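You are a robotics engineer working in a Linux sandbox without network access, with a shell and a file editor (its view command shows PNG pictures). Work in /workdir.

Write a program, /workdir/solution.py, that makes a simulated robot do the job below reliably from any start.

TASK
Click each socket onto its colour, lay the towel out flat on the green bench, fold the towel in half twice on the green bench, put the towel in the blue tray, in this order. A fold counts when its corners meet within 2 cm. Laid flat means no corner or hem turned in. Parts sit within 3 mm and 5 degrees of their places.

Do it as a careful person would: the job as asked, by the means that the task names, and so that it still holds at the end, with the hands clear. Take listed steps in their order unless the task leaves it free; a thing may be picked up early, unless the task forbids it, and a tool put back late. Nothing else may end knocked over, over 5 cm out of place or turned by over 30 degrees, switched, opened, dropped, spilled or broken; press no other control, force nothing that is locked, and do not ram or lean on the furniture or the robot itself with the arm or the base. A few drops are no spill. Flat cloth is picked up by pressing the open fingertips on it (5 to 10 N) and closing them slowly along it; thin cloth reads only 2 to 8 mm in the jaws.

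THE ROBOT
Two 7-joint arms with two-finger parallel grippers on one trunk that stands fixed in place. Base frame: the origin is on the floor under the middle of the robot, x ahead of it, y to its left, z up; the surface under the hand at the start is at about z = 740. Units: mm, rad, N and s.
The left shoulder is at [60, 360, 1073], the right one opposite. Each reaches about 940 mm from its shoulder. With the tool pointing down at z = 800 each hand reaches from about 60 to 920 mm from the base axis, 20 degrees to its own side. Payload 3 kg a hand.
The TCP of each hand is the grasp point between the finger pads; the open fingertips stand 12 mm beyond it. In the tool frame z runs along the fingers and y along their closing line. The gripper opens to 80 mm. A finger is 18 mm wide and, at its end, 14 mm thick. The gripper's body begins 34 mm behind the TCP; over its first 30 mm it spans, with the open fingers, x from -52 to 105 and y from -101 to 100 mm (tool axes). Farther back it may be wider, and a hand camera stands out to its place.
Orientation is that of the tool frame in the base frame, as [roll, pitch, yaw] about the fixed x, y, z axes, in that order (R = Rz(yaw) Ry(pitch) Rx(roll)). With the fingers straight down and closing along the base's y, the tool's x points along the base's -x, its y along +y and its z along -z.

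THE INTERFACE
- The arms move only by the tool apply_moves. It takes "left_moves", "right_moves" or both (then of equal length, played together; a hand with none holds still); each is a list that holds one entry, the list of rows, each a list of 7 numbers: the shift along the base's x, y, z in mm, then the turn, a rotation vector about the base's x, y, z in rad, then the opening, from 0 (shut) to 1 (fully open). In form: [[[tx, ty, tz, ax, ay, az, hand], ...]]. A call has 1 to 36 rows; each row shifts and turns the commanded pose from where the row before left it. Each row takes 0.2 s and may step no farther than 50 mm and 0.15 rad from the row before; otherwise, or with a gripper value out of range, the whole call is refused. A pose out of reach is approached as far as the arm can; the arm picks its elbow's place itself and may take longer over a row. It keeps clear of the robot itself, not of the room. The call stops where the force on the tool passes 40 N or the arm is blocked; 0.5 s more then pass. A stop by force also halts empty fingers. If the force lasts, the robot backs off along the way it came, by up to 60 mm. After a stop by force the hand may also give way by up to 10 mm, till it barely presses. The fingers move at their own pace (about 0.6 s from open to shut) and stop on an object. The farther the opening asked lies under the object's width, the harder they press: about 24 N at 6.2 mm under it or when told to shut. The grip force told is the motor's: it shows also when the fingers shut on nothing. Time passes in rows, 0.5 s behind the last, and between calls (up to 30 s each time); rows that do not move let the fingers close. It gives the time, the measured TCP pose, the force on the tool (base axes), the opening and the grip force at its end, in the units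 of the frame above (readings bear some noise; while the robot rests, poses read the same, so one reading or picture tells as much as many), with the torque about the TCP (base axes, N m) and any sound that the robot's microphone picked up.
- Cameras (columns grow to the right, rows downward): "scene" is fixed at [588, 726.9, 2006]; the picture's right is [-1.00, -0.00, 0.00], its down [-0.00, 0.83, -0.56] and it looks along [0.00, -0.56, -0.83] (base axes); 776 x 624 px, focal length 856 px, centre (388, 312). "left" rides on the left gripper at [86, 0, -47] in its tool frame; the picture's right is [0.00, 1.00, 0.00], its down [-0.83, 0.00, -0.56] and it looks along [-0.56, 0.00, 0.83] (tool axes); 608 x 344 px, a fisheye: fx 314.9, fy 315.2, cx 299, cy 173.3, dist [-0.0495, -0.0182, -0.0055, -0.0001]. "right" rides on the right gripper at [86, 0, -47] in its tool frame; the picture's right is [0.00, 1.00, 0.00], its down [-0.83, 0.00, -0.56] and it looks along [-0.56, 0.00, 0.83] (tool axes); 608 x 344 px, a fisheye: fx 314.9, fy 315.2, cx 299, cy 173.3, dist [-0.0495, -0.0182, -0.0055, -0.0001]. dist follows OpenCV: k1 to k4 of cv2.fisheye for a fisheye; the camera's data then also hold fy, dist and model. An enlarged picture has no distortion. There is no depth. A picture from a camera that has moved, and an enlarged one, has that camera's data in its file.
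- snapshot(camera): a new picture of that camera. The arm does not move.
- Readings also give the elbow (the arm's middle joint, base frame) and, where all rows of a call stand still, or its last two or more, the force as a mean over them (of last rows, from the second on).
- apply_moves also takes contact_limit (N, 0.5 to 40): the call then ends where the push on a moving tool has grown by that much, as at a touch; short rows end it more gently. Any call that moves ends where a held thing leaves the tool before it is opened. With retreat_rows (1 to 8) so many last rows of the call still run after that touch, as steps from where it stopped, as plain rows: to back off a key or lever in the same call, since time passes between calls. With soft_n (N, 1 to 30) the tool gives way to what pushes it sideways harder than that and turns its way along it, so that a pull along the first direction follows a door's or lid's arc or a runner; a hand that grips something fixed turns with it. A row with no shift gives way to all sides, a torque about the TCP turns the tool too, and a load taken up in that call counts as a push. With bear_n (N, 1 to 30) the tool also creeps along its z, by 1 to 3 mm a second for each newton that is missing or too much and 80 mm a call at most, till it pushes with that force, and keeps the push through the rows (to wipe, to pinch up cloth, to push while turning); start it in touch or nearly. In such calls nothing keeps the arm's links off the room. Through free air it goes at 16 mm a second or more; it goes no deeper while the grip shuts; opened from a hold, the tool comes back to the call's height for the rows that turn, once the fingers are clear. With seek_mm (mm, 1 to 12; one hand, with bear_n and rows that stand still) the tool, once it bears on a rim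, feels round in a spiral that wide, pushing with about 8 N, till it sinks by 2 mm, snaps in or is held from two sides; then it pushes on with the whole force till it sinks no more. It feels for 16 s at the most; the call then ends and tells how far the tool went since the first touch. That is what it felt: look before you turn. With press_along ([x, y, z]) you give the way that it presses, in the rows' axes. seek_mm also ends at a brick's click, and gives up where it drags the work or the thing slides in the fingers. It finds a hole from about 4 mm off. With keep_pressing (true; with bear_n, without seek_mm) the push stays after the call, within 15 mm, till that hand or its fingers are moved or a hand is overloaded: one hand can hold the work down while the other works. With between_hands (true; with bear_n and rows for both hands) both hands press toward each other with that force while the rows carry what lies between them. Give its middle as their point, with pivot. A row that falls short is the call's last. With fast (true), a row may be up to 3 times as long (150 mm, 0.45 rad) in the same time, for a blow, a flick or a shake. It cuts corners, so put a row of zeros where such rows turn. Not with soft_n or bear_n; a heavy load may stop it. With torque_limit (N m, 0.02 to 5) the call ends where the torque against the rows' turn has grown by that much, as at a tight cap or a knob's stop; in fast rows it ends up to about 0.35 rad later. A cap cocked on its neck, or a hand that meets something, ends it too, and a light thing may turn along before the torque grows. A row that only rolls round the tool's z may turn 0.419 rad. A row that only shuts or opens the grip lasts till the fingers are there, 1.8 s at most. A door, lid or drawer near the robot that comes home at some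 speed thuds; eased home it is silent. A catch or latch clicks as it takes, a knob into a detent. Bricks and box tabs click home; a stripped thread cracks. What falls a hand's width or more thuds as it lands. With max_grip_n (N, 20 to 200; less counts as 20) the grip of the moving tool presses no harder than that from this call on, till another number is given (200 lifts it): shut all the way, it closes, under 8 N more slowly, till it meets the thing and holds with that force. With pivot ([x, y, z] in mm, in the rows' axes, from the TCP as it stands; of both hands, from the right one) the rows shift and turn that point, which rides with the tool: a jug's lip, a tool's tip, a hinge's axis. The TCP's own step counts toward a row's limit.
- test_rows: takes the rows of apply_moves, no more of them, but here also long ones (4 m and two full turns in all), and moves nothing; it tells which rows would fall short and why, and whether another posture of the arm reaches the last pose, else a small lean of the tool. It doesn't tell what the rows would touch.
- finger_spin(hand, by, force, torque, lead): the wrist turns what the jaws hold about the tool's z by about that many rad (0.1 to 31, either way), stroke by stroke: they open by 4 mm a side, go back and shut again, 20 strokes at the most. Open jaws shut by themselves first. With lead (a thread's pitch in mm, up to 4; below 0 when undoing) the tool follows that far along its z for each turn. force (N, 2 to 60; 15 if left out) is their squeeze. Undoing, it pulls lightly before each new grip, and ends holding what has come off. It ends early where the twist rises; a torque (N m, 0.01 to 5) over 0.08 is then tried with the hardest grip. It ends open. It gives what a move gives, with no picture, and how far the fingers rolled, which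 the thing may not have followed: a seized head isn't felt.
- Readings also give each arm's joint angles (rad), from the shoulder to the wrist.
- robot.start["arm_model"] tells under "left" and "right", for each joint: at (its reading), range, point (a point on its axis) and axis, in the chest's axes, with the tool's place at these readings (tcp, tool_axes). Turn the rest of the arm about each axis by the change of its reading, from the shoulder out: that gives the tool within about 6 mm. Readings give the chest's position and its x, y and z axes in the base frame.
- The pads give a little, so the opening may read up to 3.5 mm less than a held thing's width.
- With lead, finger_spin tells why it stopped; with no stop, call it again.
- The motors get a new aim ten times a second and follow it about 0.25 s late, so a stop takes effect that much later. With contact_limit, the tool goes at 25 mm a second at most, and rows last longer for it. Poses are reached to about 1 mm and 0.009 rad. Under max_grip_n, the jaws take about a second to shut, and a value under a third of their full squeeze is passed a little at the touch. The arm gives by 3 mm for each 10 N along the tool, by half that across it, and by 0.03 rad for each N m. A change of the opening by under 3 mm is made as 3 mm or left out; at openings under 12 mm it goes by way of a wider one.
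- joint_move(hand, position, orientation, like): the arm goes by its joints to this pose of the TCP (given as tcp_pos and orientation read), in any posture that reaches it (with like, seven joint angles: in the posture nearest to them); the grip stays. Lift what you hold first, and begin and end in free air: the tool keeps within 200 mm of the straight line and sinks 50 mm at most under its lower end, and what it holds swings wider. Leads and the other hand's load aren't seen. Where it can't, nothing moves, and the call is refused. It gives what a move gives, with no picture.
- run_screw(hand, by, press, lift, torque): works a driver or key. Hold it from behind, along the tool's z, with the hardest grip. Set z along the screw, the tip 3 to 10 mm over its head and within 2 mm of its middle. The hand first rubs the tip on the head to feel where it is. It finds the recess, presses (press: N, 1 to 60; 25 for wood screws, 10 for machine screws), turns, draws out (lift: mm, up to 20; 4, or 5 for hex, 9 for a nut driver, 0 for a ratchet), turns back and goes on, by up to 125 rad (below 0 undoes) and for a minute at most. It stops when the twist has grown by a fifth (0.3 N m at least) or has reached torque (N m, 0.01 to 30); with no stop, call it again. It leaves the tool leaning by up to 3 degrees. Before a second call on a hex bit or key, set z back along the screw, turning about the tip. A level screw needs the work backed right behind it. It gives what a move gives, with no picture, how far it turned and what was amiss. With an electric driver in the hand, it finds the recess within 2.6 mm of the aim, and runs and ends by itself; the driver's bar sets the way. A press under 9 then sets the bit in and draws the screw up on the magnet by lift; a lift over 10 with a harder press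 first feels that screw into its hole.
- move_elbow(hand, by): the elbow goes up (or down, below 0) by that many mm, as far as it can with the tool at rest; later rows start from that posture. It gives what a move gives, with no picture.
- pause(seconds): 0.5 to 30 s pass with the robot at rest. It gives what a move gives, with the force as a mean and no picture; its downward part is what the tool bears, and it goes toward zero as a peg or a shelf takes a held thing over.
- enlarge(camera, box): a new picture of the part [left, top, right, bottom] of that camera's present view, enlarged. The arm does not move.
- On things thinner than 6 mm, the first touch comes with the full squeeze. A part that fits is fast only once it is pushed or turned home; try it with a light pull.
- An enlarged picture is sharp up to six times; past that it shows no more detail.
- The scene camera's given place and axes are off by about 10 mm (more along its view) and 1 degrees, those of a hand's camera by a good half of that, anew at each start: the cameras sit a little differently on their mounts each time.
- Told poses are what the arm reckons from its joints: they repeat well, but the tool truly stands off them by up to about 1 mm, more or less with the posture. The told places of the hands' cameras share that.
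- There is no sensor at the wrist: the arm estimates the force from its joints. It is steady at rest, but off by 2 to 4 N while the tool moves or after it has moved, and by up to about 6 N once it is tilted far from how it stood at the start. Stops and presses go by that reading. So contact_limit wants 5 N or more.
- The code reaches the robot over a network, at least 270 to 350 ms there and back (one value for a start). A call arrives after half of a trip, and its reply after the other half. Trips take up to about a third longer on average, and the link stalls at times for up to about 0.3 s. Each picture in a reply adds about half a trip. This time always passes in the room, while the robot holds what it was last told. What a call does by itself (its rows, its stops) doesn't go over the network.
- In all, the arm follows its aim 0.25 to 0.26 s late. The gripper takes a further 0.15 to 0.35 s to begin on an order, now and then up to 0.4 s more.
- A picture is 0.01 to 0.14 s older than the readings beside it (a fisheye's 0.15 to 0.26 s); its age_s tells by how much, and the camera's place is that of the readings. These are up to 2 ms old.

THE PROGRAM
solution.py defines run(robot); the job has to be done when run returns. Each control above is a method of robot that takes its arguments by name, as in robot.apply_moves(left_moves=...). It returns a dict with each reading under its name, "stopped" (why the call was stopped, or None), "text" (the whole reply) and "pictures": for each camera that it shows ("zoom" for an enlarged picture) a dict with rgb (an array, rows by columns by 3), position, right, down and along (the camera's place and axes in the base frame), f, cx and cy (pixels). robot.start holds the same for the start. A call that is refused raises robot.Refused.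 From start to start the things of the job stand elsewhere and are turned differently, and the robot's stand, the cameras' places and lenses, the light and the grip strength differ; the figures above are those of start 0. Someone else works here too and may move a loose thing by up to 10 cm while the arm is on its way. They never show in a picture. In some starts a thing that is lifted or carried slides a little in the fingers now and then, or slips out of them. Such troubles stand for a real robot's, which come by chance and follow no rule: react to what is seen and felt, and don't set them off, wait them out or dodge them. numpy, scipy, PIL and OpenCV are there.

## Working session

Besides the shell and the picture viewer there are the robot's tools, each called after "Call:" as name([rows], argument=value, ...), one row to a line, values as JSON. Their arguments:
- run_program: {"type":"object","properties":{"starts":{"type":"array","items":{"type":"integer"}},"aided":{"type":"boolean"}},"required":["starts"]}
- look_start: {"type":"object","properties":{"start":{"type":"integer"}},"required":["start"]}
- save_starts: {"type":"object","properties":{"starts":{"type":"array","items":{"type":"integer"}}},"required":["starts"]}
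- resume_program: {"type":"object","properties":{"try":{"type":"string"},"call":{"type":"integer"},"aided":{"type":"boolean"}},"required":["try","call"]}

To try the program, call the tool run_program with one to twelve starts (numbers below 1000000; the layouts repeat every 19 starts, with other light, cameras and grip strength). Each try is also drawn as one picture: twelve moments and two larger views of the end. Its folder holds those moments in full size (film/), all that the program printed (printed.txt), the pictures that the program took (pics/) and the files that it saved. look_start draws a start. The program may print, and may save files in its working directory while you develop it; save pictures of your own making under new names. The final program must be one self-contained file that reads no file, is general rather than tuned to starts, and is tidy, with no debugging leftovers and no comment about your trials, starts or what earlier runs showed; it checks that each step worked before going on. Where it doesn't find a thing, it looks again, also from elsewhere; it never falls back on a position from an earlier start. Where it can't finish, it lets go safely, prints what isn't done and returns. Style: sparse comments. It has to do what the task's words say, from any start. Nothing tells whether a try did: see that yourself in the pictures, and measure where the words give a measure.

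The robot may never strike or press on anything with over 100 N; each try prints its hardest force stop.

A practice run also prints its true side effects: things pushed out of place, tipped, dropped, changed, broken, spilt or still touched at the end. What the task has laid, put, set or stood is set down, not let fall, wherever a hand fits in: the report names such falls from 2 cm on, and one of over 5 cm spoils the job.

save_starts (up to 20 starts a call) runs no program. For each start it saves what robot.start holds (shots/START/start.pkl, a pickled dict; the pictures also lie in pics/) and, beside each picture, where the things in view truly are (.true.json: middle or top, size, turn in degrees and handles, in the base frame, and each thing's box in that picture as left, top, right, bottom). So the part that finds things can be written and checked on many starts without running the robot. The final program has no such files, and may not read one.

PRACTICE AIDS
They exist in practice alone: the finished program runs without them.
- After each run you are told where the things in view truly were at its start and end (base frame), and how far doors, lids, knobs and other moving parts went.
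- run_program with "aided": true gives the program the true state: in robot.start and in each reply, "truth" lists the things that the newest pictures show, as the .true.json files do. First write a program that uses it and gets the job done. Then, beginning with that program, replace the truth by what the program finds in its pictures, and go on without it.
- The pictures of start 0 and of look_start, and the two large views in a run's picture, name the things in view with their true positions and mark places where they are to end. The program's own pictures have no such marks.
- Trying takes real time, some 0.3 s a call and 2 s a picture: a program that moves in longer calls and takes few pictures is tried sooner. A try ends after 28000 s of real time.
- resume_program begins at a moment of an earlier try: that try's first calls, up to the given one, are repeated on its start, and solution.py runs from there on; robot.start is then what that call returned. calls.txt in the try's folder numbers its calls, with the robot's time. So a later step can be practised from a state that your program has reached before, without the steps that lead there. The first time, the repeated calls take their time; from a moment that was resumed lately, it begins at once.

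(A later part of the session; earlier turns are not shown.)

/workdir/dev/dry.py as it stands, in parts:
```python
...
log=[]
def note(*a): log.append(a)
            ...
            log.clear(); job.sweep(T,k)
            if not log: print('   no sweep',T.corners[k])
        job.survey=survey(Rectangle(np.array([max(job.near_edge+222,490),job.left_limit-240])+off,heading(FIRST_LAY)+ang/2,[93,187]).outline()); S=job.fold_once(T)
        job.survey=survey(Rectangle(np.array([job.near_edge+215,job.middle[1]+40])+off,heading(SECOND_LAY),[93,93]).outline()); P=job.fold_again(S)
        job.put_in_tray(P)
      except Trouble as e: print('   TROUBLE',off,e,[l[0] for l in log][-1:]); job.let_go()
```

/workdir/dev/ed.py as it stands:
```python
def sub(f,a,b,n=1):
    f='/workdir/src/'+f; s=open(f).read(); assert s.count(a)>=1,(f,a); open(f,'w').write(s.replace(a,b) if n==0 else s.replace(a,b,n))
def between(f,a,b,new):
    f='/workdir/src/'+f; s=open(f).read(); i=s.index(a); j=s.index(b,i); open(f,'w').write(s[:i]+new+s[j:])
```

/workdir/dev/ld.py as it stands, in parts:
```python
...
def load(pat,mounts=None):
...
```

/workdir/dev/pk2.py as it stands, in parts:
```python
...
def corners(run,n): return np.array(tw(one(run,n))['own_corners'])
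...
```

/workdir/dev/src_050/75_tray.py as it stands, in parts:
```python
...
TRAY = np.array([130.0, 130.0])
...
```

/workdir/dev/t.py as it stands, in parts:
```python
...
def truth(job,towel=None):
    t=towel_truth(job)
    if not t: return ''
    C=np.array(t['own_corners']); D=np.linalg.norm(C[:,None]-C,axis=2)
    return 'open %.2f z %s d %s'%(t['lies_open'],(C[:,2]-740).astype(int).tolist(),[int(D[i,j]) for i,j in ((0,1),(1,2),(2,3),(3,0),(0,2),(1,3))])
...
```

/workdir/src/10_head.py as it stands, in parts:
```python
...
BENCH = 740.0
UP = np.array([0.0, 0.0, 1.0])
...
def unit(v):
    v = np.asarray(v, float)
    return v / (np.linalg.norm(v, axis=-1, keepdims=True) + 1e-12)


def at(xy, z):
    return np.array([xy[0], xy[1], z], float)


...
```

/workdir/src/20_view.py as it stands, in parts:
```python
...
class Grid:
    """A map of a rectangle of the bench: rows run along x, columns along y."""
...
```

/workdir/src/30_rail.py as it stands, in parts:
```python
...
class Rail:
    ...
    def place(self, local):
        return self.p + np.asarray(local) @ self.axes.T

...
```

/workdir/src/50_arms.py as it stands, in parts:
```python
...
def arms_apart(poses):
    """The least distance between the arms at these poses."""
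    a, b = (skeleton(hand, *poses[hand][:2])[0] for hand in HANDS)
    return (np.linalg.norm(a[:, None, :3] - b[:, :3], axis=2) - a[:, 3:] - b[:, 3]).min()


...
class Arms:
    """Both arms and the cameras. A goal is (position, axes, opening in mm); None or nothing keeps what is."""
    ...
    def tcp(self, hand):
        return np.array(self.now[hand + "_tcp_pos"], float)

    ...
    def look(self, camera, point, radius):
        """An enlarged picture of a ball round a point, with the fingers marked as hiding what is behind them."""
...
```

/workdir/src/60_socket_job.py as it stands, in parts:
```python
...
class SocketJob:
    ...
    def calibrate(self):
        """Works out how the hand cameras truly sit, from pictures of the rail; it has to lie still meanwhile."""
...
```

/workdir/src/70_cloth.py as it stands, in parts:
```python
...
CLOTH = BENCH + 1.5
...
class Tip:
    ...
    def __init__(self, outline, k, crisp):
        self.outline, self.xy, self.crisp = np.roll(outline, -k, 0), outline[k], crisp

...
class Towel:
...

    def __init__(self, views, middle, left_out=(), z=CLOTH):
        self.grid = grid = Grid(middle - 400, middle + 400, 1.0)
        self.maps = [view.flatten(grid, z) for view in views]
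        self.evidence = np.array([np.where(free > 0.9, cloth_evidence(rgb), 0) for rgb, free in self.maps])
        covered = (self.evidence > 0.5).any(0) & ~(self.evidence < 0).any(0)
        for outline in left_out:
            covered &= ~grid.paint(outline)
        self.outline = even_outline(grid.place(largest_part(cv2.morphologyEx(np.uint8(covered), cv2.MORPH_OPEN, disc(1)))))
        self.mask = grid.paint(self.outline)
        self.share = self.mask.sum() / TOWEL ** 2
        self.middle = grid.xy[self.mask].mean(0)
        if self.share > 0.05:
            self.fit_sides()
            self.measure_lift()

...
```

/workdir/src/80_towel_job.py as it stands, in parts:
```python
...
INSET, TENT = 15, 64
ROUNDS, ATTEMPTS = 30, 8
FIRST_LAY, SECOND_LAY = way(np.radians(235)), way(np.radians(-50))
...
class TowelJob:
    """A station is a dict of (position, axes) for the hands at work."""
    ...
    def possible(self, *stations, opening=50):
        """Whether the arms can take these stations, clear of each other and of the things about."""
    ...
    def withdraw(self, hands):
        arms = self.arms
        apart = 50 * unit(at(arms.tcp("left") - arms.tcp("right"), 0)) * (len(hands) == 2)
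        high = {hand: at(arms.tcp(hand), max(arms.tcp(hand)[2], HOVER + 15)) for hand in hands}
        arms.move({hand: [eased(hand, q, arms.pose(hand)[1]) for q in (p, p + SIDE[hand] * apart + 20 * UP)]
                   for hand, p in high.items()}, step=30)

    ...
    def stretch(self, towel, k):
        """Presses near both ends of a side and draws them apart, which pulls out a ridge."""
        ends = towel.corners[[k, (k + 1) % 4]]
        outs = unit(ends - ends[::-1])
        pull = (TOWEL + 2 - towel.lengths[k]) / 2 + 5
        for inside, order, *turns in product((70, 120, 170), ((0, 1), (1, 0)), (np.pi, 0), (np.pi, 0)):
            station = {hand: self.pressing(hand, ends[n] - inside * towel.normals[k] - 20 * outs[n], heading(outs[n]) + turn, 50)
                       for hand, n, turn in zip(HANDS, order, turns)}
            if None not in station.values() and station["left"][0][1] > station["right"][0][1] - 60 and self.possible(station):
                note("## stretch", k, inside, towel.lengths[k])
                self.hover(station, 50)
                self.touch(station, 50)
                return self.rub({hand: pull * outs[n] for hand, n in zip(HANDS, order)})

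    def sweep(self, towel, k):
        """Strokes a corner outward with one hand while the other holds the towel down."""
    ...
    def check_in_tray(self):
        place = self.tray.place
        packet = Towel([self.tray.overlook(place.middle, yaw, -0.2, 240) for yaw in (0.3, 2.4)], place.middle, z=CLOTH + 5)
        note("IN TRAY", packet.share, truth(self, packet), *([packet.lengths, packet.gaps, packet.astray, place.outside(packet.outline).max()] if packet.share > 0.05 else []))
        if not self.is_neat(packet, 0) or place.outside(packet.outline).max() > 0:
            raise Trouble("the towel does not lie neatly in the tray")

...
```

```bash
cd /workdir; python3 - <<'E'
exec(open('/workdir/dev/ed.py').read())
sub('70_cloth.py',"def __init__(self, views, middle, left_out=(), z=CLOTH):\n        self.grid = grid = Grid(middle - 400, middle + 400, 1.0)","def __init__(self, views, middle, left_out=(), z=CLOTH, reach=400):\n        self.grid = grid = Grid(middle - reach, middle + reach, 1.0)")
sub('80_towel_job.py',"place.middle, z=CLOTH + 5)","place.middle, z=CLOTH + 5, reach=180)")
s=open('/workdir/dev/dry.py').read()
s=s.replace("            if not log: print('   no sweep',T.corners[k])\n","            if not log: print('   no sweep',T.corners[k])\n            log.clear(); job.stretch(T,k)\n            if not log: print('   no stretch',T.normals[k])\n            T.gaps[k]=55; log.clear(); job.sweep(T,k); T.gaps[k]=0\n            if not log: print('   no big sweep',T.corners[k])\n")
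open('/workdir/dev/dry.py','w').write(s)
E
timeout 550 python3 dev/dry.py 0 2 3 10 2>&1 | cut -c1-160 | uniq -c | head -70
```

```text
      1 layout 0 [ 540.  -186.6] 260.0 75 [ 560.  -569.6]
      1    !apart 16 [ 373.  -303.6  815. ] [ 707.  -303.6  815. ] travel hover
      1    !apart 14 [ 368.  -303.6  830. ] [ 712.  -303.6  830. ] withdraw rub
      1    !apart 16 [ 318.  -303.6  850. ] [ 762.  -303.6  850. ] withdraw rub
      1    !apart 16 [ 318.  -303.6  850. ] [ 762.  -303.6  850. ] travel hover
      1    no stretch [ 0.1  -0.99]
      1    no sweep [352.98  18.4 ]
      1    no big sweep [352.98  18.4 ]
      1 layout 2 [ 540.   -239.92] 260.0 22 [ 560.   -622.92]
      1    !apart -2 [ 318.   -356.92  850.  ] [ 762.   -356.92  850.  ] withdraw rub
      1    !apart -2 [ 318.   -356.92  850.  ] [ 762.   -356.92  850.  ] travel hover
      1    !apart 18 [ 332.72 -338.28  852.35] [ 743.56 -361.8   852.35] travel hover
      1    no stretch [ 0.1  -0.99]
      1    !apart 15 [ 287.26 -333.73  850.  ] [ 728.96 -378.84  850.  ] withdraw rub
      1    !apart 15 [ 287.26 -333.73  850.  ] [ 728.96 -378.84  850.  ] travel hover
      1 layout 3 [ 540. -182.] 260.0 80 [ 560. -565.]
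      1    !apart 16 [ 373. -299.  815.] [ 707. -299.  815.] travel hover
      1    !apart 14 [ 368. -299.  830.] [ 712. -299.  830.] withdraw rub
      1    !apart 17 [ 318. -299.  850.] [ 762. -299.  850.] withdraw rub
      1    !apart 17 [ 318. -299.  850.] [ 762. -299.  850.] travel hover
      1    no stretch [ 0.1  -0.99]
      1 layout 10 [ 540.   -207.17] 260.0 55 [ 560.   -590.17]
      1    !apart 15 [ 373.   -324.17  815.  ] [ 707.   -324.17  815.  ] travel hover
      1    !apart 13 [ 368.   -324.17  830.  ] [ 712.   -324.17  830.  ] withdraw rub
      1    !apart 14 [ 318.   -324.17  850.  ] [ 762.   -324.17  850.  ] withdraw rub
      1    !apart 14 [ 318.   -324.17  850.  ] [ 762.   -324.17  850.  ] travel hover
      1    no stretch [ 0.1  -0.99]
```

```bash
cd /workdir; python3 - <<'E'
exec(open('/workdir/dev/ed.py').read())
f='80_towel_job.py'
sub(f,"product((70, 120, 170), ((0, 1)","product((70, 120, 170, 220), ((0, 1)")
sub(f,'station["right"][0][1] - 60 and self.possible(station):','station["right"][0][1] - 60 and arms_apart(station) > 45:')
sub(f,"ROUNDS, ATTEMPTS = 30, 8","ROUNDS, ATTEMPTS = 30, 8")
E
cat > dev/x27.py <<'E'
HARD_CAP=1000; CAP=820
class TimeUp(Exception): pass
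_spread=TowelJob.spread
def _spread2(self,*a):
    if self.arms.now['clock']>CAP: raise TimeUp
    return _spread(self,*a)
TowelJob.spread=_spread2
def run(robot):
    global ARCH_TRIES,SPINE_PINCH
    k=int(round(robot.start['left_tcp_pos'][0]*10))
    ARCH_TRIES,SPINE_PINCH=((6,2),(2,5))[k&1],(56,70)[k>>1&1]; note('VARIANT',ARCH_TRIES,SPINE_PINCH)
    arms=Arms(robot); sj=SocketJob(arms); sj.calibrate()
    job=TowelJob(arms,sj.rail,sj.board)
    try: job.run()
    except Trouble as e: note('FAILED',e)
    except TimeUp: note('TIME UP'); return
    arms.look('scene',at(job.tray.place.middle,BENCH),250); note('END',truth(job))
E
cat dev/xt.py dev/x27.py > dev/t.py; dev/build.sh dev/t.py; timeout 500 python3 dev/dry.py 0 2 2>&1 | cut -c1-160 | uniq -c | head -30; python3 - <<'E'
import pickle,glob
for n in range(19):
    try: s=pickle.load(open(f'/workdir/shots/{n}/start.pkl','rb'))
    except Exception: continue
    k=int(round(s['left_tcp_pos'][0]*10)); print(n,k&1,k>>1&1,end=' | ')
E
```

```text
2137 solution.py
      1 layout 0 [ 540.  -186.6] 260.0 75 [ 560.  -569.6]
      1    no stretch [ 0. -1.]
      1    no stretch [ 0.1  -0.99]
      1    no sweep [352.98  18.4 ]
      1    no big sweep [352.98  18.4 ]
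      1 layout 2 [ 540.   -239.92] 260.0 22 [ 560.   -622.92]
      1    !apart -2 [ 318.   -356.92  850.  ] [ 762.   -356.92  850.  ] withdraw rub
      1    !apart -2 [ 318.   -356.92  850.  ] [ 762.   -356.92  850.  ] travel hover
      1    !apart 18 [ 332.72 -338.28  852.35] [ 743.56 -361.8   852.35] travel hover
      1    no stretch [ 0.1  -0.99]
      1    !apart 15 [ 287.26 -333.73  850.  ] [ 728.96 -378.84  850.  ] withdraw rub
      1    !apart 15 [ 287.26 -333.73  850.  ] [ 728.96 -378.84  850.  ] travel hover
0 0 0 | 1 0 0 | 2 1 1 | 3 0 0 | 4 1 1 | 5 1 1 | 6 0 0 | 7 0 0 | 8 0 1 | 9 0 0 | 10 0 1 | 11 0 0 | 12 0 0 | 13 1 1 | 14 1 1 | 15 1 0 | 16 1 1 | 17 0 1 | 18 0 1 | 
```

```bash
cd /workdir; python3 - <<'E'
exec(open('/workdir/dev/ed.py').read())
f='80_towel_job.py'
sub(f,'''apart = 50 * unit(at(arms.tcp("left") - arms.tcp("right"), 0)) * (len(hands) == 2)''','''apart = np.array([0, 50.0, 0]) * (len(hands) == 2)''')
E
dev/build.sh dev/t.py; timeout 500 python3 dev/dry.py 2 9 2>&1 | cut -c1-160 | uniq -c | head -30
```

```text
2137 solution.py
      1 layout 2 [ 540.   -239.92] 260.0 22 [ 560.   -622.92]
      1    no stretch [ 0.1  -0.99]
      1 layout 9 [ 540. -132.] 310.0 130 [ 560. -515.]
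      1    no sweep [727.    72.99]
      1    no big sweep [727.    72.99]
```

Call:
run_program(starts=[383,409,420,422,423,425,427,429,431,433,434,436], aided=true)

```text
start 383: the program ran to its end; ended at 918 s after 363 calls; force stops 2, the hardest at 40 N; side effects: towel tray was pushed out of place; picture: runs/068_start383/film.png
truly, at the start (base frame, mm): socket rail middle [465.0, 112.0, 763.0], turned -90.0 degrees; banded socket middle [504.0, 254.0, 768.0], turned 75.0 degrees; banded socket middle [570.0, 194.0, 768.0], turned 88.0 degrees; banded socket middle [275.0, 211.0, 749.0], turned 67.0 degrees; banded socket middle [442.0, 228.0, 768.0], turned -1.0 degrees; banded socket middle [480.0, 220.0, 768.0], turned -88.0 degrees; banded socket middle [409.0, 185.0, 768.0], turned -11.0 degrees; banded socket middle [311.0, 254.0, 768.0], turned -117.0 degrees; banded socket middle [373.0, 244.0, 768.0], turned 21.0 degrees; towel middle [434.0, -137.0, 765.0], its own corners [[455.0, -172.0, 741.0], [519.0, -80.0, 745.0], [405.0, -52.0, 741.0], [366.0, -241.0, 741.0]], 21% lying open; green bench top [670.0, -160.0, 740.0], turned -90.0 degrees; towel tray top [505.0, -515.0, 744.0], turned -94.0 degrees; socket board middle [465.0, 170.0, 746.0], turned -90.0 degrees; blue tray middle [505.0, -515.0, 755.0], turned -94.0 degrees
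truly, at the end (base frame, mm): socket rail middle [465.0, 112.0, 763.0], turned -90.0 degrees; banded socket middle [504.0, 254.0, 768.0], turned 75.0 degrees; banded socket middle [570.0, 194.0, 768.0], turned 88.0 degrees; banded socket middle [275.0, 211.0, 749.0], turned 67.0 degrees; banded socket middle [442.0, 228.0, 768.0], turned -1.0 degrees; banded socket middle [480.0, 220.0, 768.0], turned -88.0 degrees; banded socket middle [409.0, 185.0, 768.0], turned -11.0 degrees; banded socket middle [311.0, 254.0, 768.0], turned -117.0 degrees; banded socket middle [373.0, 244.0, 768.0], turned 21.0 degrees; towel middle [561.0, -155.0, 741.0], its own corners [[395.0, 52.0, 741.0], [358.0, -318.0, 757.0], [727.0, -359.0, 743.0], [766.0, 4.0, 741.0]], 100% lying open; green bench top [670.0, -160.0, 740.0], turned -90.0 degrees; towel tray top [559.0, -563.0, 744.0], turned -90.0 degrees; socket board middle [465.0, 170.0, 746.0], turned -90.0 degrees

start 409: the program ran to its end; ended at 827 s after 335 calls; force stops 0; side effects: towel tray was pushed out of place; picture: runs/068_start409/film.png
truly, at the start (base frame, mm): socket rail middle [585.0, 119.0, 762.0], turned 104.0 degrees; banded socket middle [357.0, 291.0, 768.0], turned -106.0 degrees; banded socket middle [536.0, 331.0, 748.0], turned 3.0 degrees; banded socket middle [334.0, 171.0, 768.0], turned 68.0 degrees; banded socket middle [480.0, 212.0, 768.0], turned 19.0 degrees; banded socket middle [460.0, 274.0, 768.0], turned -36.0 degrees; banded socket middle [376.0, 211.0, 768.0], turned 78.0 degrees; banded socket middle [518.0, 234.0, 768.0], turned -89.0 degrees; banded socket middle [397.0, 279.0, 768.0], turned -89.0 degrees; towel middle [466.0, -118.0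, 761.0], its own corners [[490.0, -144.0, 741.0], [544.0, -45.0, 749.0], [430.0, -41.0, 741.0], [397.0, -254.0, 758.0]], 28% lying open; green bench top [670.0, -110.0, 740.0], turned -90.0 degrees; towel tray top [431.0, -357.0, 744.0], turned -87.0 degrees; socket board middle [458.0, 212.0, 746.0], turned -89.0 degrees; blue tray middle [431.0, -357.0, 755.0], turned -87.0 degrees
truly, at the end (base frame, mm): socket rail middle [585.0, 119.0, 762.0], turned 104.0 degrees; banded socket middle [357.0, 291.0, 768.0], turned -106.0 degrees; banded socket middle [536.0, 331.0, 748.0], turned 3.0 degrees; banded socket middle [334.0, 171.0, 768.0], turned 68.0 degrees; banded socket middle [480.0, 212.0, 768.0], turned 19.0 degrees; banded socket middle [460.0, 274.0, 768.0], turned -36.0 degrees; banded socket middle [376.0, 211.0, 768.0], turned 78.0 degrees; banded socket middle [518.0, 234.0, 768.0], turned -89.0 degrees; banded socket middle [397.0, 279.0, 768.0], turned -89.0 degrees; towel middle [548.0, -586.0, 749.0], its own corners [[630.0, -490.0, 747.0], [630.0, -490.0, 745.0], [638.0, -513.0, 753.0], [625.0, -491.0, 753.0]], 25% lying open; green bench top [670.0, -110.0, 740.0], turned -90.0 degrees; towel tray top [559.0, -585.0, 744.0], turned -90.0 degrees; blue tray middle [559.0, -585.0, 755.0], turned -90.0 degrees; orange t-shirt middle [966.0, -484.0, 786.0], its own corners (two of the hem, then the upper outer ends) [[868.0, -441.0, 742.0], [900.0, -460.0, 741.0], [870.0, -524.0, 770.0], [870.0, -509.0, 744.0]], the middle of its top edge [1025.0, -505.0, 819.0], 12% lying open

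start 420: the program ran to its end; ended at 359 s after 153 calls; force stops 0; side effects: towel tray was pushed out of place; picture: runs/068_start420/film.png
truly, at the start (base frame, mm): socket rail middle [572.0, 67.0, 762.0], turned -97.0 degrees; banded socket middle [508.0, 159.0, 768.0], turned -169.0 degrees; banded socket middle [552.0, 249.0, 768.0], turned 40.0 degrees; banded socket middle [368.0, 245.0, 768.0], turned -154.0 degrees; banded socket middle [513.0, 227.0, 768.0], turned 58.0 degrees; banded socket middle [471.0, 163.0, 768.0], turned -65.0 degrees; banded socket middle [306.0, 188.0, 768.0], turned -114.0 degrees; banded socket middle [423.0, 287.0, 753.0], turned -1.0 degrees; banded socket middle [363.0, 138.0, 768.0], turned 154.0 degrees; towel middle [466.0, -168.0, 760.0], its own corners [[490.0, -194.0, 741.0], [544.0, -95.0, 750.0], [424.0, -86.0, 741.0], [405.0, -312.0, 769.0]], 28% lying open; green bench top [670.0, -160.0, 740.0], turned -90.0 degrees; towel tray top [447.0, -415.0, 744.0], turned -91.0 degrees; socket board middle [469.0, 167.0, 746.0], turned -91.0 degrees; blue tray middle [447.0, -415.0, 755.0], turned -91.0 degrees
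truly, at the end (base frame, mm): socket rail middle [572.0, 67.0, 762.0], turned -97.0 degrees; banded socket middle [508.0, 159.0, 768.0], turned -169.0 degrees; banded socket middle [552.0, 249.0, 768.0], turned 40.0 degrees; banded socket middle [368.0, 245.0, 768.0], turned -154.0 degrees; banded socket middle [513.0, 227.0, 768.0], turned 58.0 degrees; banded socket middle [471.0, 163.0, 768.0], turned -65.0 degrees; banded socket middle [306.0, 188.0, 768.0], turned -114.0 degrees; banded socket middle [423.0, 287.0, 753.0], turned -1.0 degrees; banded socket middle [363.0, 138.0, 768.0], turned 154.0 degrees; towel middle [561.0, -633.0, 749.0], its own corners [[647.0, -542.0, 750.0], [643.0, -542.0, 749.0], [645.0, -545.0, 747.0], [653.0, -552.0, 745.0]], 25% lying open; green bench top [670.0, -160.0, 740.0], turned -90.0 degrees; towel tray top [560.0, -616.0, 744.0], turned -90.0 degrees; blue tray middle [560.0, -616.0, 755.0], turned -90.0 degrees; orange t-shirt middle [967.0, -533.0, 786.0], its own corners (two of the hem, then the upper outer ends) [[868.0, -490.0, 742.0], [900.0, -509.0, 741.0], [870.0, -573.0, 770.0], [870.0, -559.0, 744.0]], the middle of its top edge [1025.0, -555.0, 819.0], 12% lying open

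start 422: the program ran to its end; ended at 941 s after 375 calls; force stops 0; side effects: towel tray was pushed out of place; picture: runs/068_start422/film.png
truly, at the start (base frame, mm): socket rail middle [569.0, 243.0, 763.0], turned -87.0 degrees; banded socket middle [532.0, 304.0, 768.0], turned 173.0 degrees; banded socket middle [628.0, 431.0, 748.0], turned 1.0 degrees; banded socket middle [425.0, 311.0, 768.0], turned -70.0 degrees; banded socket middle [446.0, 351.0, 768.0], turned -159.0 degrees; banded socket middle [721.0, 376.0, 768.0], turned -176.0 degrees; banded socket middle [406.0, 359.0, 768.0], turned -88.0 degrees; banded socket middle [606.0, 336.0, 768.0], turned -67.0 degrees; banded socket middle [547.0, 383.0, 768.0], turned 80.0 degrees; towel middle [607.0, -27.0, 760.0], its own corners [[644.0, -54.0, 741.0], [656.0, 58.0, 755.0], [557.0, 36.0, 741.0], [592.0, -166.0, 741.0]], 25% lying open; green bench top [770.0, -10.0, 740.0], turned -90.0 degrees; towel tray top [612.0, -366.0, 744.0], turned -97.0 degrees; socket board middle [566.0, 301.0, 746.0], turned -87.0 degrees; blue tray middle [612.0, -366.0, 755.0], turned -97.0 degrees
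truly, at the end (base frame, mm): socket rail middle [569.0, 243.0, 763.0], turned -87.0 degrees; banded socket middle [532.0, 304.0, 768.0], turned 173.0 degrees; banded socket middle [628.0, 431.0, 748.0], turned 1.0 degrees; banded socket middle [425.0, 311.0, 768.0], turned -70.0 degrees; banded socket middle [446.0, 351.0, 768.0], turned -159.0 degrees; banded socket middle [721.0, 376.0, 768.0], turned -176.0 degrees; banded socket middle [406.0, 359.0, 768.0], turned -88.0 degrees; banded socket middle [606.0, 336.0, 768.0], turned -67.0 degrees; banded socket middle [547.0, 383.0, 768.0], turned 80.0 degrees; towel middle [592.0, -38.0, 746.0], its own corners [[608.0, 85.0, 743.0], [610.0, 85.0, 745.0], [610.0, 82.0, 749.0], [619.0, 78.0, 741.0]], 25% lying open; green bench top [770.0, -10.0, 740.0], turned -90.0 degrees; towel tray top [587.0, -452.0, 744.0], turned -90.0 degrees; socket board middle [566.0, 301.0, 746.0], turned -87.0 degrees

start 423: the program ran to its end; ended at 959 s after 385 calls; force stops 0; side effects: none; picture: runs/068_start423/film.png
truly, at the start (base frame, mm): socket rail middle [563.0, 153.0, 763.0], turned -88.0 degrees; banded socket middle [596.0, 278.0, 768.0], turned 176.0 degrees; banded socket middle [690.0, 290.0, 768.0], turned -16.0 degrees; banded socket middle [503.0, 270.0, 768.0], turned 80.0 degrees; banded socket middle [467.0, 295.0, 768.0], turned 74.0 degrees; banded socket middle [700.0, 237.0, 768.0], turned -88.0 degrees; banded socket middle [634.0, 302.0, 768.0], turned 150.0 degrees; banded socket middle [543.0, 342.0, 753.0], turned 11.0 degrees; banded socket middle [407.0, 219.0, 768.0], turned 136.0 degrees; towel middle [517.0, -169.0, 763.0], its own corners [[542.0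, -186.0, 741.0], [588.0, -85.0, 743.0], [474.0, -122.0, 741.0], [471.0, -294.0, 741.0]], 22% lying open; green bench top [770.0, -110.0, 740.0], turned -90.0 degrees; towel tray top [606.0, -496.0, 744.0], turned -111.0 degrees; socket board middle [561.0, 211.0, 746.0], turned -88.0 degrees; blue tray middle [606.0, -496.0, 755.0], turned -111.0 degrees
truly, at the end (base frame, mm): socket rail middle [563.0, 153.0, 763.0], turned -88.0 degrees; banded socket middle [596.0, 278.0, 768.0], turned 176.0 degrees; banded socket middle [690.0, 290.0, 768.0], turned -16.0 degrees; banded socket middle [503.0, 270.0, 768.0], turned 80.0 degrees; banded socket middle [467.0, 295.0, 768.0], turned 74.0 degrees; banded socket middle [700.0, 237.0, 768.0], turned -88.0 degrees; banded socket middle [634.0, 302.0, 768.0], turned 150.0 degrees; banded socket middle [543.0, 342.0, 753.0], turned 11.0 degrees; banded socket middle [407.0, 219.0, 768.0], turned 136.0 degrees; towel middle [591.0, -118.0, 747.0], its own corners [[608.0, 5.0, 743.0], [616.0, -32.0, 741.0], [606.0, 5.0, 741.0], [603.0, 6.0, 741.0]], 24% lying open; green bench top [770.0, -110.0, 740.0], turned -90.0 degrees; towel tray top [584.0, -526.0, 744.0], turned -90.0 degrees; socket board middle [561.0, 211.0, 746.0], turned -88.0 degrees

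start 425: the program ran to its end; ended at 951 s after 375 calls; force stops 0; side effects: towel tray was pushed out of place; picture: runs/068_start425/film.png
truly, at the start (base frame, mm): socket rail middle [557.0, 156.0, 763.0], turned -97.0 degrees; banded socket middle [556.0, 210.0, 768.0], turned 107.0 degrees; banded socket middle [682.0, 209.0, 768.0], turned -20.0 degrees; banded socket middle [636.0, 276.0, 768.0], turned 40.0 degrees; banded socket middle [676.0, 288.0, 768.0], turned -67.0 degrees; banded socket middle [722.0, 249.0, 768.0], turned -139.0 degrees; banded socket middle [627.0, 209.0, 768.0], turned -10.0 degrees; banded socket middle [399.0, 252.0, 768.0], turned -150.0 degrees; banded socket middle [548.0, 289.0, 768.0], turned 127.0 degrees; towel middle [534.0, -50.0, 761.0], its own corners [[547.0, -87.0, 741.0], [635.0, -7.0, 742.0], [557.0, 22.0, 741.0], [451.0, -161.0, 743.0]], 21% lying open; green bench top [770.0, -110.0, 740.0], turned -90.0 degrees; towel tray top [578.0, -475.0, 744.0], turned -117.0 degrees; socket board middle [564.0, 214.0, 746.0], turned -97.0 degrees; blue tray middle [578.0, -475.0, 755.0], turned -117.0 degrees
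truly, at the end (base frame, mm): socket rail middle [557.0, 156.0, 763.0], turned -97.0 degrees; banded socket middle [556.0, 210.0, 768.0], turned 107.0 degrees; banded socket middle [682.0, 209.0, 768.0], turned -20.0 degrees; banded socket middle [636.0, 276.0, 768.0], turned 40.0 degrees; banded socket middle [676.0, 288.0, 768.0], turned -67.0 degrees; banded socket middle [722.0, 249.0, 768.0], turned -139.0 degrees; banded socket middle [627.0, 209.0, 768.0], turned -10.0 degrees; banded socket middle [399.0, 252.0, 768.0], turned -150.0 degrees; banded socket middle [548.0, 289.0, 768.0], turned 127.0 degrees; towel middle [596.0, -150.0, 745.0], its own corners [[589.0, -24.0, 743.0], [614.0, -28.0, 741.0], [613.0, -26.0, 742.0], [608.0, -34.0, 741.0]], 26% lying open; green bench top [770.0, -110.0, 740.0], turned -90.0 degrees; towel tray top [587.0, -539.0, 744.0], turned -90.0 degrees; socket board middle [564.0, 214.0, 746.0], turned -97.0 degrees

start 427: the program ran to its end; ended at 848 s after 341 calls; force stops 0; side effects: towel tray was pushed out of place; picture: runs/068_start427/film.png
truly, at the start (base frame, mm): socket rail middle [515.0, 162.0, 763.0], turned -90.0 degrees; banded socket middle [601.0, 255.0, 768.0], turned -66.0 degrees; banded socket middle [554.0, 277.0, 768.0], turned -36.0 degrees; banded socket middle [400.0, 320.0, 756.0], turned -65.0 degrees; banded socket middle [564.0, 229.0, 768.0], turned 78.0 degrees; banded socket middle [351.0, 224.0, 768.0], turned -71.0 degrees; banded socket middle [345.0, 343.0, 752.0], turned 11.0 degrees; banded socket middle [349.0, 269.0, 768.0], turned -40.0 degrees; banded socket middle [439.0, 229.0, 768.0], turned 147.0 degrees; towel middle [526.0,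 -78.0, 761.0], its own corners [[551.0, -105.0, 741.0], [603.0, -1.0, 745.0], [491.0, -9.0, 741.0], [490.0, -201.0, 741.0]], 22% lying open; green bench top [720.0, -110.0, 740.0], turned -90.0 degrees; towel tray top [498.0, -428.0, 744.0], turned -95.0 degrees; socket board middle [515.0, 220.0, 746.0], turned -90.0 degrees
truly, at the end (base frame, mm): socket rail middle [515.0, 162.0, 763.0], turned -90.0 degrees; banded socket middle [601.0, 255.0, 768.0], turned -66.0 degrees; banded socket middle [554.0, 277.0, 768.0], turned -36.0 degrees; banded socket middle [400.0, 320.0, 756.0], turned -65.0 degrees; banded socket middle [564.0, 229.0, 768.0], turned 78.0 degrees; banded socket middle [351.0, 224.0, 768.0], turned -71.0 degrees; banded socket middle [345.0, 343.0, 752.0], turned 11.0 degrees; banded socket middle [349.0, 269.0, 768.0], turned -40.0 degrees; banded socket middle [439.0, 229.0, 768.0], turned 147.0 degrees; towel middle [565.0, -115.0, 742.0], its own corners [[373.0, -288.0, 753.0], [401.0, 74.0, 752.0], [763.0, 39.0, 743.0], [743.0, -304.0, 753.0]], 97% lying open; green bench top [720.0, -110.0, 740.0], turned -90.0 degrees; towel tray top [560.0, -520.0, 744.0], turned -90.0 degrees; socket board middle [515.0, 220.0, 746.0], turned -90.0 degrees

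start 429: the program ran to its end; ended at 876 s after 355 calls; force stops 0; side effects: towel tray was pushed out of place; picture: runs/068_start429/film.png
truly, at the start (base frame, mm): socket rail middle [587.0, 112.0, 763.0], turned -95.0 degrees; banded socket middle [359.0, 159.0, 768.0], turned 157.0 degrees; banded socket middle [582.0, 246.0, 768.0], turned -52.0 degrees; banded socket middle [602.0, 298.0, 749.0], turned 1.0 degrees; banded socket middle [670.0, 240.0, 768.0], turned 39.0 degrees; banded socket middle [437.0, 179.0, 768.0], turned -89.0 degrees; banded socket middle [383.0, 92.0, 768.0], turned 4.0 degrees; banded socket middle [522.0, 301.0, 753.0], turned 1.0 degrees; banded socket middle [422.0, 244.0, 768.0], turned 36.0 degrees; towel middle [523.0, -182.0, 760.0], its own corners [[551.0, -214.0, 741.0], [598.0, -89.0, 745.0], [502.0, -104.0, 741.0], [431.0, -320.0, 743.0]], 31% lying open; green bench top [720.0, -160.0, 740.0], turned -90.0 degrees; towel tray top [461.0, -510.0, 744.0], turned -89.0 degrees; socket board middle [525.0, 171.0, 746.0], turned -87.0 degrees
truly, at the end (base frame, mm): socket rail middle [587.0, 112.0, 763.0], turned -95.0 degrees; banded socket middle [359.0, 159.0, 768.0], turned 157.0 degrees; banded socket middle [582.0, 246.0, 768.0], turned -52.0 degrees; banded socket middle [602.0, 298.0, 749.0], turned 1.0 degrees; banded socket middle [670.0, 240.0, 768.0], turned 39.0 degrees; banded socket middle [437.0, 179.0, 768.0], turned -89.0 degrees; banded socket middle [383.0, 92.0, 768.0], turned 4.0 degrees; banded socket middle [522.0, 301.0, 753.0], turned 1.0 degrees; banded socket middle [422.0, 244.0, 768.0], turned 36.0 degrees; towel middle [486.0, -214.0, 753.0],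 its own corners [[524.0, -270.0, 741.0], [562.0, -119.0, 741.0], [551.0, -261.0, 744.0], [369.0, -408.0, 741.0]], 40% lying open; green bench top [720.0, -160.0, 740.0], turned -90.0 degrees; towel tray top [561.0, -586.0, 744.0], turned -90.0 degrees; socket board middle [525.0, 171.0, 746.0], turned -87.0 degrees

start 431: the program ran to its end; ended at 1003 s after 417 calls; force stops 0; side effects: towel tray was pushed out of place; picture: runs/068_start431/film.png
truly, at the start (base frame, mm): socket rail middle [567.0, 266.0, 763.0], turned -88.0 degrees; banded socket middle [473.0, 329.0, 768.0], turned -43.0 degrees; banded socket middle [581.0, 314.0, 768.0], turned -178.0 degrees; banded socket middle [732.0, 361.0, 768.0], turned -90.0 degrees; banded socket middle [666.0, 349.0, 768.0], turned 136.0 degrees; banded socket middle [591.0, 442.0, 750.0], turned -162.0 degrees; banded socket middle [548.0, 406.0, 768.0], turned 83.0 degrees; banded socket middle [673.0, 404.0, 768.0], turned -176.0 degrees; banded socket middle [487.0, 454.0, 754.0], turned -169.0 degrees; towel middle [610.0, -13.0, 761.0], its own corners [[638.0, -50.0, 741.0], [716.0, 42.0, 744.0], [564.0, 52.0, 741.0], [540.0, -131.0, 741.0]], 26% lying open; green bench top [770.0, -10.0, 740.0], turned -90.0 degrees; towel tray top [568.0, -329.0, 744.0], turned -104.0 degrees; socket board middle [565.0, 324.0, 746.0], turned -88.0 degrees; blue tray middle [568.0, -329.0, 755.0], turned -104.0 degrees
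truly, at the end (base frame, mm): socket rail middle [567.0, 266.0, 763.0], turned -88.0 degrees; banded socket middle [473.0, 329.0, 768.0], turned -43.0 degrees; banded socket middle [581.0, 314.0, 768.0], turned -178.0 degrees; banded socket middle [732.0, 361.0, 768.0], turned -90.0 degrees; banded socket middle [666.0, 349.0, 768.0], turned 136.0 degrees; banded socket middle [591.0, 442.0, 750.0], turned -162.0 degrees; banded socket middle [548.0, 406.0, 768.0], turned 83.0 degrees; banded socket middle [673.0, 404.0, 768.0], turned -176.0 degrees; banded socket middle [487.0, 454.0, 754.0], turned -169.0 degrees; towel middle [592.0, -426.0, 750.0], its own corners [[688.0, -346.0, 752.0], [679.0, -340.0, 748.0], [683.0, -341.0, 745.0], [687.0, -348.0, 753.0]], 25% lying open; green bench top [770.0, -10.0, 740.0], turned -90.0 degrees; towel tray top [588.0, -412.0, 744.0], turned -90.0 degrees; blue tray middle [588.0, -412.0, 755.0], turned -90.0 degrees; socket board middle [565.0, 324.0, 746.0], turned -88.0 degrees; orange t-shirt middle [1067.0, -383.0, 786.0], its own corners (two of the hem, then the upper outer ends) [[968.0, -340.0, 742.0], [1000.0, -359.0, 741.0], [970.0, -423.0, 770.0], [970.0, -409.0, 744.0]], the middle of its top edge [1125.0, -405.0, 819.0], 12% lying open

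start 433: the program ran to its end; ended at 904 s after 373 calls; force stops 2, the hardest at 40 N; side effects: none; picture: runs/068_start433/film.png
truly, at the start (base frame, mm): socket rail middle [510.0, 170.0, 763.0], turned -88.0 degrees; banded socket middle [435.0, 252.0, 768.0], turned 125.0 degrees; banded socket middle [565.0, 309.0, 768.0], turned -26.0 degrees; banded socket middle [657.0, 300.0, 768.0], turned 79.0 degrees; banded socket middle [500.0, 230.0, 768.0], turned -178.0 degrees; banded socket middle [604.0, 308.0, 768.0], turned 171.0 degrees; banded socket middle [383.0, 235.0, 768.0], turned 156.0 degrees; banded socket middle [571.0, 231.0, 768.0], turned -100.0 degrees; banded socket middle [380.0, 283.0, 768.0], turned 177.0 degrees; towel middle [521.0, -100.0, 762.0], its own corners [[556.0, -118.0, 741.0], [562.0, 12.0, 753.0], [452.0, -23.0, 741.0], [521.0, -250.0, 743.0]], 25% lying open; green bench top [720.0, -110.0, 740.0], turned -90.0 degrees; towel tray top [550.0, -476.0, 744.0], turned -98.0 degrees; socket board middle [508.0, 228.0, 746.0], turned -88.0 degrees; blue tray middle [550.0, -476.0, 755.0], turned -98.0 degrees
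truly, at the end (base frame, mm): socket rail middle [510.0, 170.0, 763.0], turned -88.0 degrees; banded socket middle [435.0, 252.0, 768.0], turned 125.0 degrees; banded socket middle [565.0, 309.0, 768.0], turned -26.0 degrees; banded socket middle [657.0, 300.0, 768.0], turned 79.0 degrees; banded socket middle [500.0, 230.0, 768.0], turned -178.0 degrees; banded socket middle [604.0, 308.0, 768.0], turned 171.0 degrees; banded socket middle [383.0, 235.0, 768.0], turned 156.0 degrees; banded socket middle [571.0, 231.0, 768.0], turned -100.0 degrees; banded socket middle [380.0, 283.0, 768.0], turned 177.0 degrees; towel middle [537.0, -110.0, 744.0], its own corners [[502.0, 18.0, 741.0], [566.0, 12.0, 741.0], [573.0, 13.0, 748.0], [554.0, 7.0, 741.0]], 29% lying open; green bench top [720.0, -110.0, 740.0], turned -90.0 degrees; towel tray top [557.0, -514.0, 744.0], turned -90.0 degrees; socket board middle [508.0, 228.0, 746.0], turned -88.0 degrees

start 434: the program ran to its end; ended at 826 s after 313 calls; force stops 0; side effects: towel tray was pushed out of place; picture: runs/068_start434/film.png
truly, at the start (base frame, mm): socket rail middle [451.0, 213.0, 763.0], turned -96.0 degrees; banded socket middle [380.0, 306.0, 768.0], turned -164.0 degrees; banded socket middle [608.0, 268.0, 768.0], turned -11.0 degrees; banded socket middle [325.0, 352.0, 768.0], turned -96.0 degrees; banded socket middle [609.0, 310.0, 768.0], turned 142.0 degrees; banded socket middle [543.0, 289.0, 768.0], turned 20.0 degrees; banded socket middle [323.0, 314.0, 768.0], turned 6.0 degrees; banded socket middle [421.0, 290.0, 768.0], turned -106.0 degrees; banded socket middle [517.0, 354.0, 768.0], turned -153.0 degrees; towel middle [513.0, -98.0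, 762.0], its own corners [[547.0, -104.0, 741.0], [577.0, 9.0, 744.0], [474.0, -20.0, 741.0], [498.0, -249.0, 741.0]], 26% lying open; green bench top [670.0, -60.0, 740.0], turned -90.0 degrees; towel tray top [472.0, -396.0, 744.0], turned -115.0 degrees; socket board middle [457.0, 270.0, 746.0], turned -96.0 degrees; blue tray middle [472.0, -396.0, 755.0], turned -115.0 degrees
truly, at the end (base frame, mm): socket rail middle [451.0, 213.0, 763.0], turned -96.0 degrees; banded socket middle [380.0, 306.0, 768.0], turned -164.0 degrees; banded socket middle [608.0, 268.0, 768.0], turned -11.0 degrees; banded socket middle [325.0, 352.0, 768.0], turned -96.0 degrees; banded socket middle [609.0, 310.0, 768.0], turned 142.0 degrees; banded socket middle [543.0, 289.0, 768.0], turned 20.0 degrees; banded socket middle [323.0, 314.0, 768.0], turned 6.0 degrees; banded socket middle [421.0, 290.0, 768.0], turned -106.0 degrees; banded socket middle [517.0, 354.0, 768.0], turned -153.0 degrees; towel middle [492.0, -183.0, 755.0], its own corners [[396.0, -246.0, 741.0], [430.0, -206.0, 744.0], [586.0, -50.0, 741.0], [591.0, -35.0, 744.0]], 32% lying open; green bench top [670.0, -60.0, 740.0], turned -90.0 degrees; towel tray top [560.0, -488.0, 744.0], turned -90.0 degrees; socket board middle [457.0, 270.0, 746.0], turned -96.0 degrees

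start 436: the program ran to its end; ended at 826 s after 315 calls; force stops 0; side effects: towel tray was pushed out of place; picture: runs/068_start436/film.png
truly, at the start (base frame, mm): socket rail middle [465.0, 112.0, 763.0], turned -90.0 degrees; banded socket middle [562.0, 190.0, 768.0], turned 138.0 degrees; banded socket middle [630.0, 241.0, 768.0], turned 126.0 degrees; banded socket middle [315.0, 293.0, 749.0], turned -174.0 degrees; banded socket middle [342.0, 187.0, 768.0], turned 13.0 degrees; banded socket middle [517.0, 233.0, 768.0], turned -4.0 degrees; banded socket middle [390.0, 168.0, 768.0], turned -128.0 degrees; banded socket middle [486.0, 181.0, 768.0], turned 46.0 degrees; banded socket middle [428.0, 246.0, 768.0], turned -94.0 degrees; towel middle [517.0, -145.0, 762.0], its own corners [[541.0, -165.0, 741.0], [615.0, -61.0, 741.0], [519.0, -64.0, 742.0], [458.0, -274.0, 747.0]], 24% lying open; green bench top [670.0, -160.0, 740.0], turned -90.0 degrees; towel tray top [496.0, -483.0, 744.0], turned -63.0 degrees; socket board middle [465.0, 170.0, 746.0], turned -90.0 degrees; blue tray middle [496.0, -483.0, 755.0], turned -63.0 degrees
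truly, at the end (base frame, mm): socket rail middle [465.0, 112.0, 763.0], turned -90.0 degrees; banded socket middle [562.0, 190.0, 768.0], turned 138.0 degrees; banded socket middle [630.0, 241.0, 768.0], turned 126.0 degrees; banded socket middle [315.0, 293.0, 749.0], turned -174.0 degrees; banded socket middle [342.0, 187.0, 768.0], turned 13.0 degrees; banded socket middle [517.0, 233.0, 768.0], turned -4.0 degrees; banded socket middle [390.0, 168.0, 768.0], turned -128.0 degrees; banded socket middle [486.0, 181.0, 768.0], turned 46.0 degrees; banded socket middle [428.0, 246.0, 768.0], turned -94.0 degrees; towel middle [664.0, -219.0, 745.0], its own corners [[476.0, -88.0, 743.0], [572.0, -336.0, 741.0], [669.0, -281.0, 744.0], [660.0, -30.0, 741.0]], 59% lying open; green bench top [670.0, -160.0, 740.0], turned -90.0 degrees; towel tray top [559.0, -569.0, 744.0], turned -90.0 degrees; socket board middle [465.0, 170.0, 746.0], turned -90.0 degrees
```

```bash
cd /workdir; cat > dev/br.py <<'E'
import sys,glob,re
for d in sorted(glob.glob('/workdir/runs/'+sys.argv[1])):
    out=[]; t=0
    for l in open(d+'/log.txt').read().split('\n'):
        m=re.search(r' t=(\d+)',l)
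        if m: t=int(m.group(1))
        w=l.split()
        if not w: continue
        if w[0]=='VARIANT': out.append(l[8:])
        elif w[0]=='STATE': out.append('[%s]'%w[1][1:])
        elif l.startswith('## spread'): out.append('S' if '1.00' not in l else 'N')
        elif l.startswith('## by one'): out.append('o')
        elif l.startswith('## sweep'): out.append('sweep%d'%float(w[-1]))
        elif l.startswith('## stretch'): out.append('str%d'%float(w[-1]))
        elif l.startswith('## drag'): out.append('drag')
        elif l.startswith('## fold'): out.append('F%s@%d'%(w[2],t) if w[2]=='1' else 'F2'); 
        elif l.startswith('## tow'): out.append('TOW')
        elif w[0]=='pinched' and out and any(x.startswith('F2') for x in out[-4:]) and not out[-1].startswith('['): out.append('p'+w[1].strip('()')[:-1])
        elif w[0] in('arch','spine','lifted'): out.append(w[0][0]+w[1][:-1])
        elif w[0]=='TROUBLE': out.append('!<'+l[8:40]+'>')
        elif w[0] in('MOVED','STRAYED','FAILED','TIME','HARD','Traceback','SOCKETS'): out.append(' '.join(w[:3]))
        elif l.startswith('IN TRAY'): out.append('TRAY')
        elif w[0]=='END': out.append('END@%d'%t)
    print(d.split('/')[-1][4:],' '.join(out)); 
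E
python3 dev/br.py '068_*'; python3 dev/pk.py '068_*' all | cut -c1-170
```

```text
start383 (6 2) 56 [.19] o [.35] S [.43] o [.35] S [.72] S [.00] sweep13 [.00] str362 [.01] F1@409 [.51] F2 p1.8 p2.8 p3.5 a4.5 [.27] !<the second fold is not neat> [.27] o [.32] S [.28] S [.28] o [.24] S [.79] S [.00] sweep19 sweep14 [.02] TIME UP
start409 (6 2) 70 [.44] o [.56] S [.94] N [.90] sweep30 [.01] N [.95] N [.90] sweep11 sweep28 !<a hand did not get through: out > [.90] sweep28 [.92] S [.93] S [.99] str362 [.01] F1@585 [.51] F2 p3.0 p6.2 a6.5 [.24] TOW s14.6 [.25] TOW s6.2 l6.2 TRAY END@826
start420 (2 5) 70 [.45] S [.82] S [.99] F1@212 [.51] F2 p4.1 a4.6 [.25] TOW s7.4 l7.2 TRAY END@358
start422 (2 5) 70 [.24] S [.58] S [.91] [.92] [.91] N [.99] str356 [.02] F1@300 [.52] F2 p3.2 p5.2 a5.2 [.25] TOW s19.3 [.24] !<the second fold is not neat> [.24] o [.28] S [.73] S [.82] S [.02] F1@741 [.52] F2 p2.9 p5.0 a6.8 [.25] TOW s17.5 [.23] !<the second fold is not neat> [.23] TIME UP
start423 (6 2) 70 [.20] S [.62] S [.97] N [.99] str353 [.03] F1@277 [.51] F2 p3.2 p4.2 a6.5 [.26] TOW s19.0 [.25] !<the second fold is not neat> [.25] o [.41] S [.80] S [.02] N [.00] sweep17 [.01] N [.01] str363 [.03] F1@800 [.52] F2 p2.7 p3.6 a5.7 [.25] TOW s13.7 [.23] !<the second fold is not neat> [.23] TIME UP
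start425 (6 2) 56 [.20] S [.57] S [.00] sweep12 [.01] N [.99] [.99] [.99] N [.01] N [.99] N [.92] N [.99] [.99] [.99] N [.99] N [.99] [.99] [.99] N [.99] sweep18 [.00] F1@803 [.51] F2 p2.2 p3.3 p3.4 a7.6 [.25] !<the second fold is not neat> [.25] TIME UP
start427 (2 5) 70 [.20] o [.50] S [.81] S [.99] N [.00] str361 [.02] F1@316 [.51] F2 p2.7 p5.3 a4.2 [.25] TOW s4.6 [.22] !<the second fold is not neat> [.22] o [.32] S [.27] S [.47] drag [.49] o [.42] S [.55] S [.99] [.99] [.99] TIME UP
start429 (6 2) 70 [.29] S [.57] S [.99] str355 [.99] N !<the towel slipped out of the fin> [.46] S [.91] N !<a hand did not get through: out > [.91] N !<a hand did not get through: out > [.91] S [.85] S [.99] N [.01] F1@540 [.51] F2 p2.9 p4.3 a6.5 [.25] TOW s6.8 l6.5 TRAY !<the towel does not lie neatly in> [.13] o [.26] S [.58] S !<a hand did not get through: out > [.58] o [.38] TIME UP
start431 (6 2) 70 [.24] S [.55] S [.48] o [.48] S [.79] S [.00] str361 [.01] F1@410 [.51] F2 p2.9 p3.6 a6.5 [.26] TOW s6.3 l6.1 TRAY !<the towel does not lie neatly in> [.11] o [.21] S !<the fingers missed the towel> [.25] drag [.27] o [.29] S [.66] S [.00] str359 [.02] F1@863 [.51] F2 p2.7 p3.4 a4.6 [.26] TOW s7.1 l6.9 HARD CAP
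start433 (6 2) 56 [.23] S [.64] S [.00] str361 [.02] F1@240 [.51] F2 p3.1 p12.1 p3.1 !<the fingers missed the towel> [.40] o [.31] S [.59] S [.99] sweep24 !<a hand did not get through: out > [.99] sweep24 [.97] N [.99] sweep25 [.99] sweep24 [.99] N [.00] sweep12 !<a hand did not get through: out > [.00] F1@734 [.51] F2 p3.1 p2.8 p3.4 a13.0 a3.7 [.27] !<the second fold is not neat> [.27] TIME UP
start434 (2 5) 70 [.24] S [.47] S [.86] N [.01] str362 [.02] F1@322 [.51] F2 p1.5 p3.0 p3.3 !<the fingers missed the towel> [.44] o [.29] drag [.30] S [.90] S [.96] sweep47 [.01] F1@635 [.51] F2 p2.4 p3.3 p3.0 !<the fingers missed the towel> [.40] o [.30] TIME UP
start436 (2 5) 70 [.23] S [.45] S [.56] o [.38] S [.72] S [.01] F1@373 [.52] F2 p2.5 p9.7 p4.3 a5.4 [.25] TOW s8.6 l8.3 TRAY !<the towel does not lie neatly in> [.14] o [.27] S [.57] S [.54] o [.29] S [.60] TIME UP
383 69 (1.80) (2.80) (3.50) u [  6   7   2 -15] v [ 14   7 -15  -6] z [1 1 1 1] max 31 pairs 31 [217 194 186 184] [ 4 27  8  2]
409 86 (3.00) (6.20) u [  4   4   4 -12] v [ 1 -3 -1  3] z [11  8  2  1] max 19 pairs 19 [189 179 185 178] [4 2 4 1]
      tray u [-17   5   6   6] v [ 6 -6  0  0] z [13 13  7  5] max 25 pairs 25 [190 178 180 184] [4 6 3 4]
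420 50 (4.10) u [ 10  10   5 -25] v [-1 -8 -4 12] z [4 3 1 1] max 40 pairs 37 [185 178 187 191] [8 8 4 1]
      tray u [ 3  3  0 -7] v [ 0 -4 -2  6] z [10  9  7  5] max 14 pairs 12 [197 176 173 180] [8 7 0 2]
422 66 (3.20) (5.20) u [  3   4   5 -13] v [ 1 -2 -5  5] z [5 3 1 1] max 20 pairs 20 [192 188 182 186] [5 3 7 2]
422 107 (2.90) (5.00) u [ 2  3  4 -9] v [-2  0 -2  3] z [10  5  3  1] max 14 pairs 14 [189 186 186 184] [4 3 6 3]
423 58 (3.20) (4.20) u [  5   8   1 -14] v [-2 -5  0  7] z [3 2 3 1] max 24 pairs 20 [198 183 183 188] [10  2  4  0]
423 111 (2.70) (3.60) u [  9  12   8 -29] v [  5   2   4 -12] z [3 1 1 1] max 43 pairs 41 [189 181 186 189] [5 3 5 2]
425 113 (2.20) (3.30) (3.40) u [-2 -5 13 -6] v [  7   6 -11  -2] z [2 1 3 1] max 25 pairs 25 [202 173 175 199] [16  8 13  5]
427 61 (2.70) (5.30) u [ 29  27  26 -82] v [ 23  22  25 -71] z [4 2 1 1] max 142 pairs 142 [187 180 187 192] [4 6 5 4]
429 83 (2.90) (4.30) u [-4  6  4 -6] v [ 1 -1 -2  2] z [ 8 11  1  1] max 16 pairs 10 [188 182 186 188] [5 4 4 4]
      tray u [-16   6   6   5] v [ 4 -1 -2 -1] z [ 9 16  6  5] max 23 pairs 23 [170 179 183 192] [4 3 3 6]
431 65 (2.90) (3.60) u [  7   7  -3 -11] v [-1 -4 -1  7] z [2 1 2 1] max 21 pairs 19 [195 184 186 189] [10  4  6  2]
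      tray u [ 3  2 -1 -3] v [ 0 -2 -1  4] z [10  9  7  5] max 8 pairs 8 [192 173 173 174] [6 6 6 3]
431 116 (2.70) (3.40) u [  2   6   3 -11] v [ 4  3 -7  1] z [9 7 2 1] max 17 pairs 16 [195 189 186 188] [ 5 11  5  6]
433 51 (3.10) (12.10) (3.10) u [ 158  159 -159 -158] v [-2  1 -2  3] z [14  1  1  8] max 337 pairs 337 [206 227 210 369] [50  4  4 46]
433 108 (3.10) (2.80) (3.40) u [-13 -10  31  -7] v [ 21  14 -36   1] z [8 1 1 1] max 71 pairs 64 [214 173 185 233] [56  9  7  1]
434 54 (1.50) (3.00) (3.30) u [ 173  176 -173 -176] v [ 0 -3  1  2] z [3 2 1 3] max 361 pairs 358 [196 282 195 376] [30  2  1 26]
434 86 (2.40) (3.30) (3.00) u [ 161  162 -162 -161] v [ 2  2 -4  0] z [13 11  5  8] max 336 pairs 336 [191 261 192 355] [28  5  2 33]
436 61 (2.50) (9.70) (4.30) u [  4   4   3 -11] v [-4 -2  0  5] z [6 5 3 2] max 17 pairs 17 [193 184 187 183] [4 4 6 4]
      tray u [-13   8   7  -1] v [ 1 -4  0  3] z [11 11  6  6] max 21 pairs 21 [190 181 181 180] [3 3 4 8]
```

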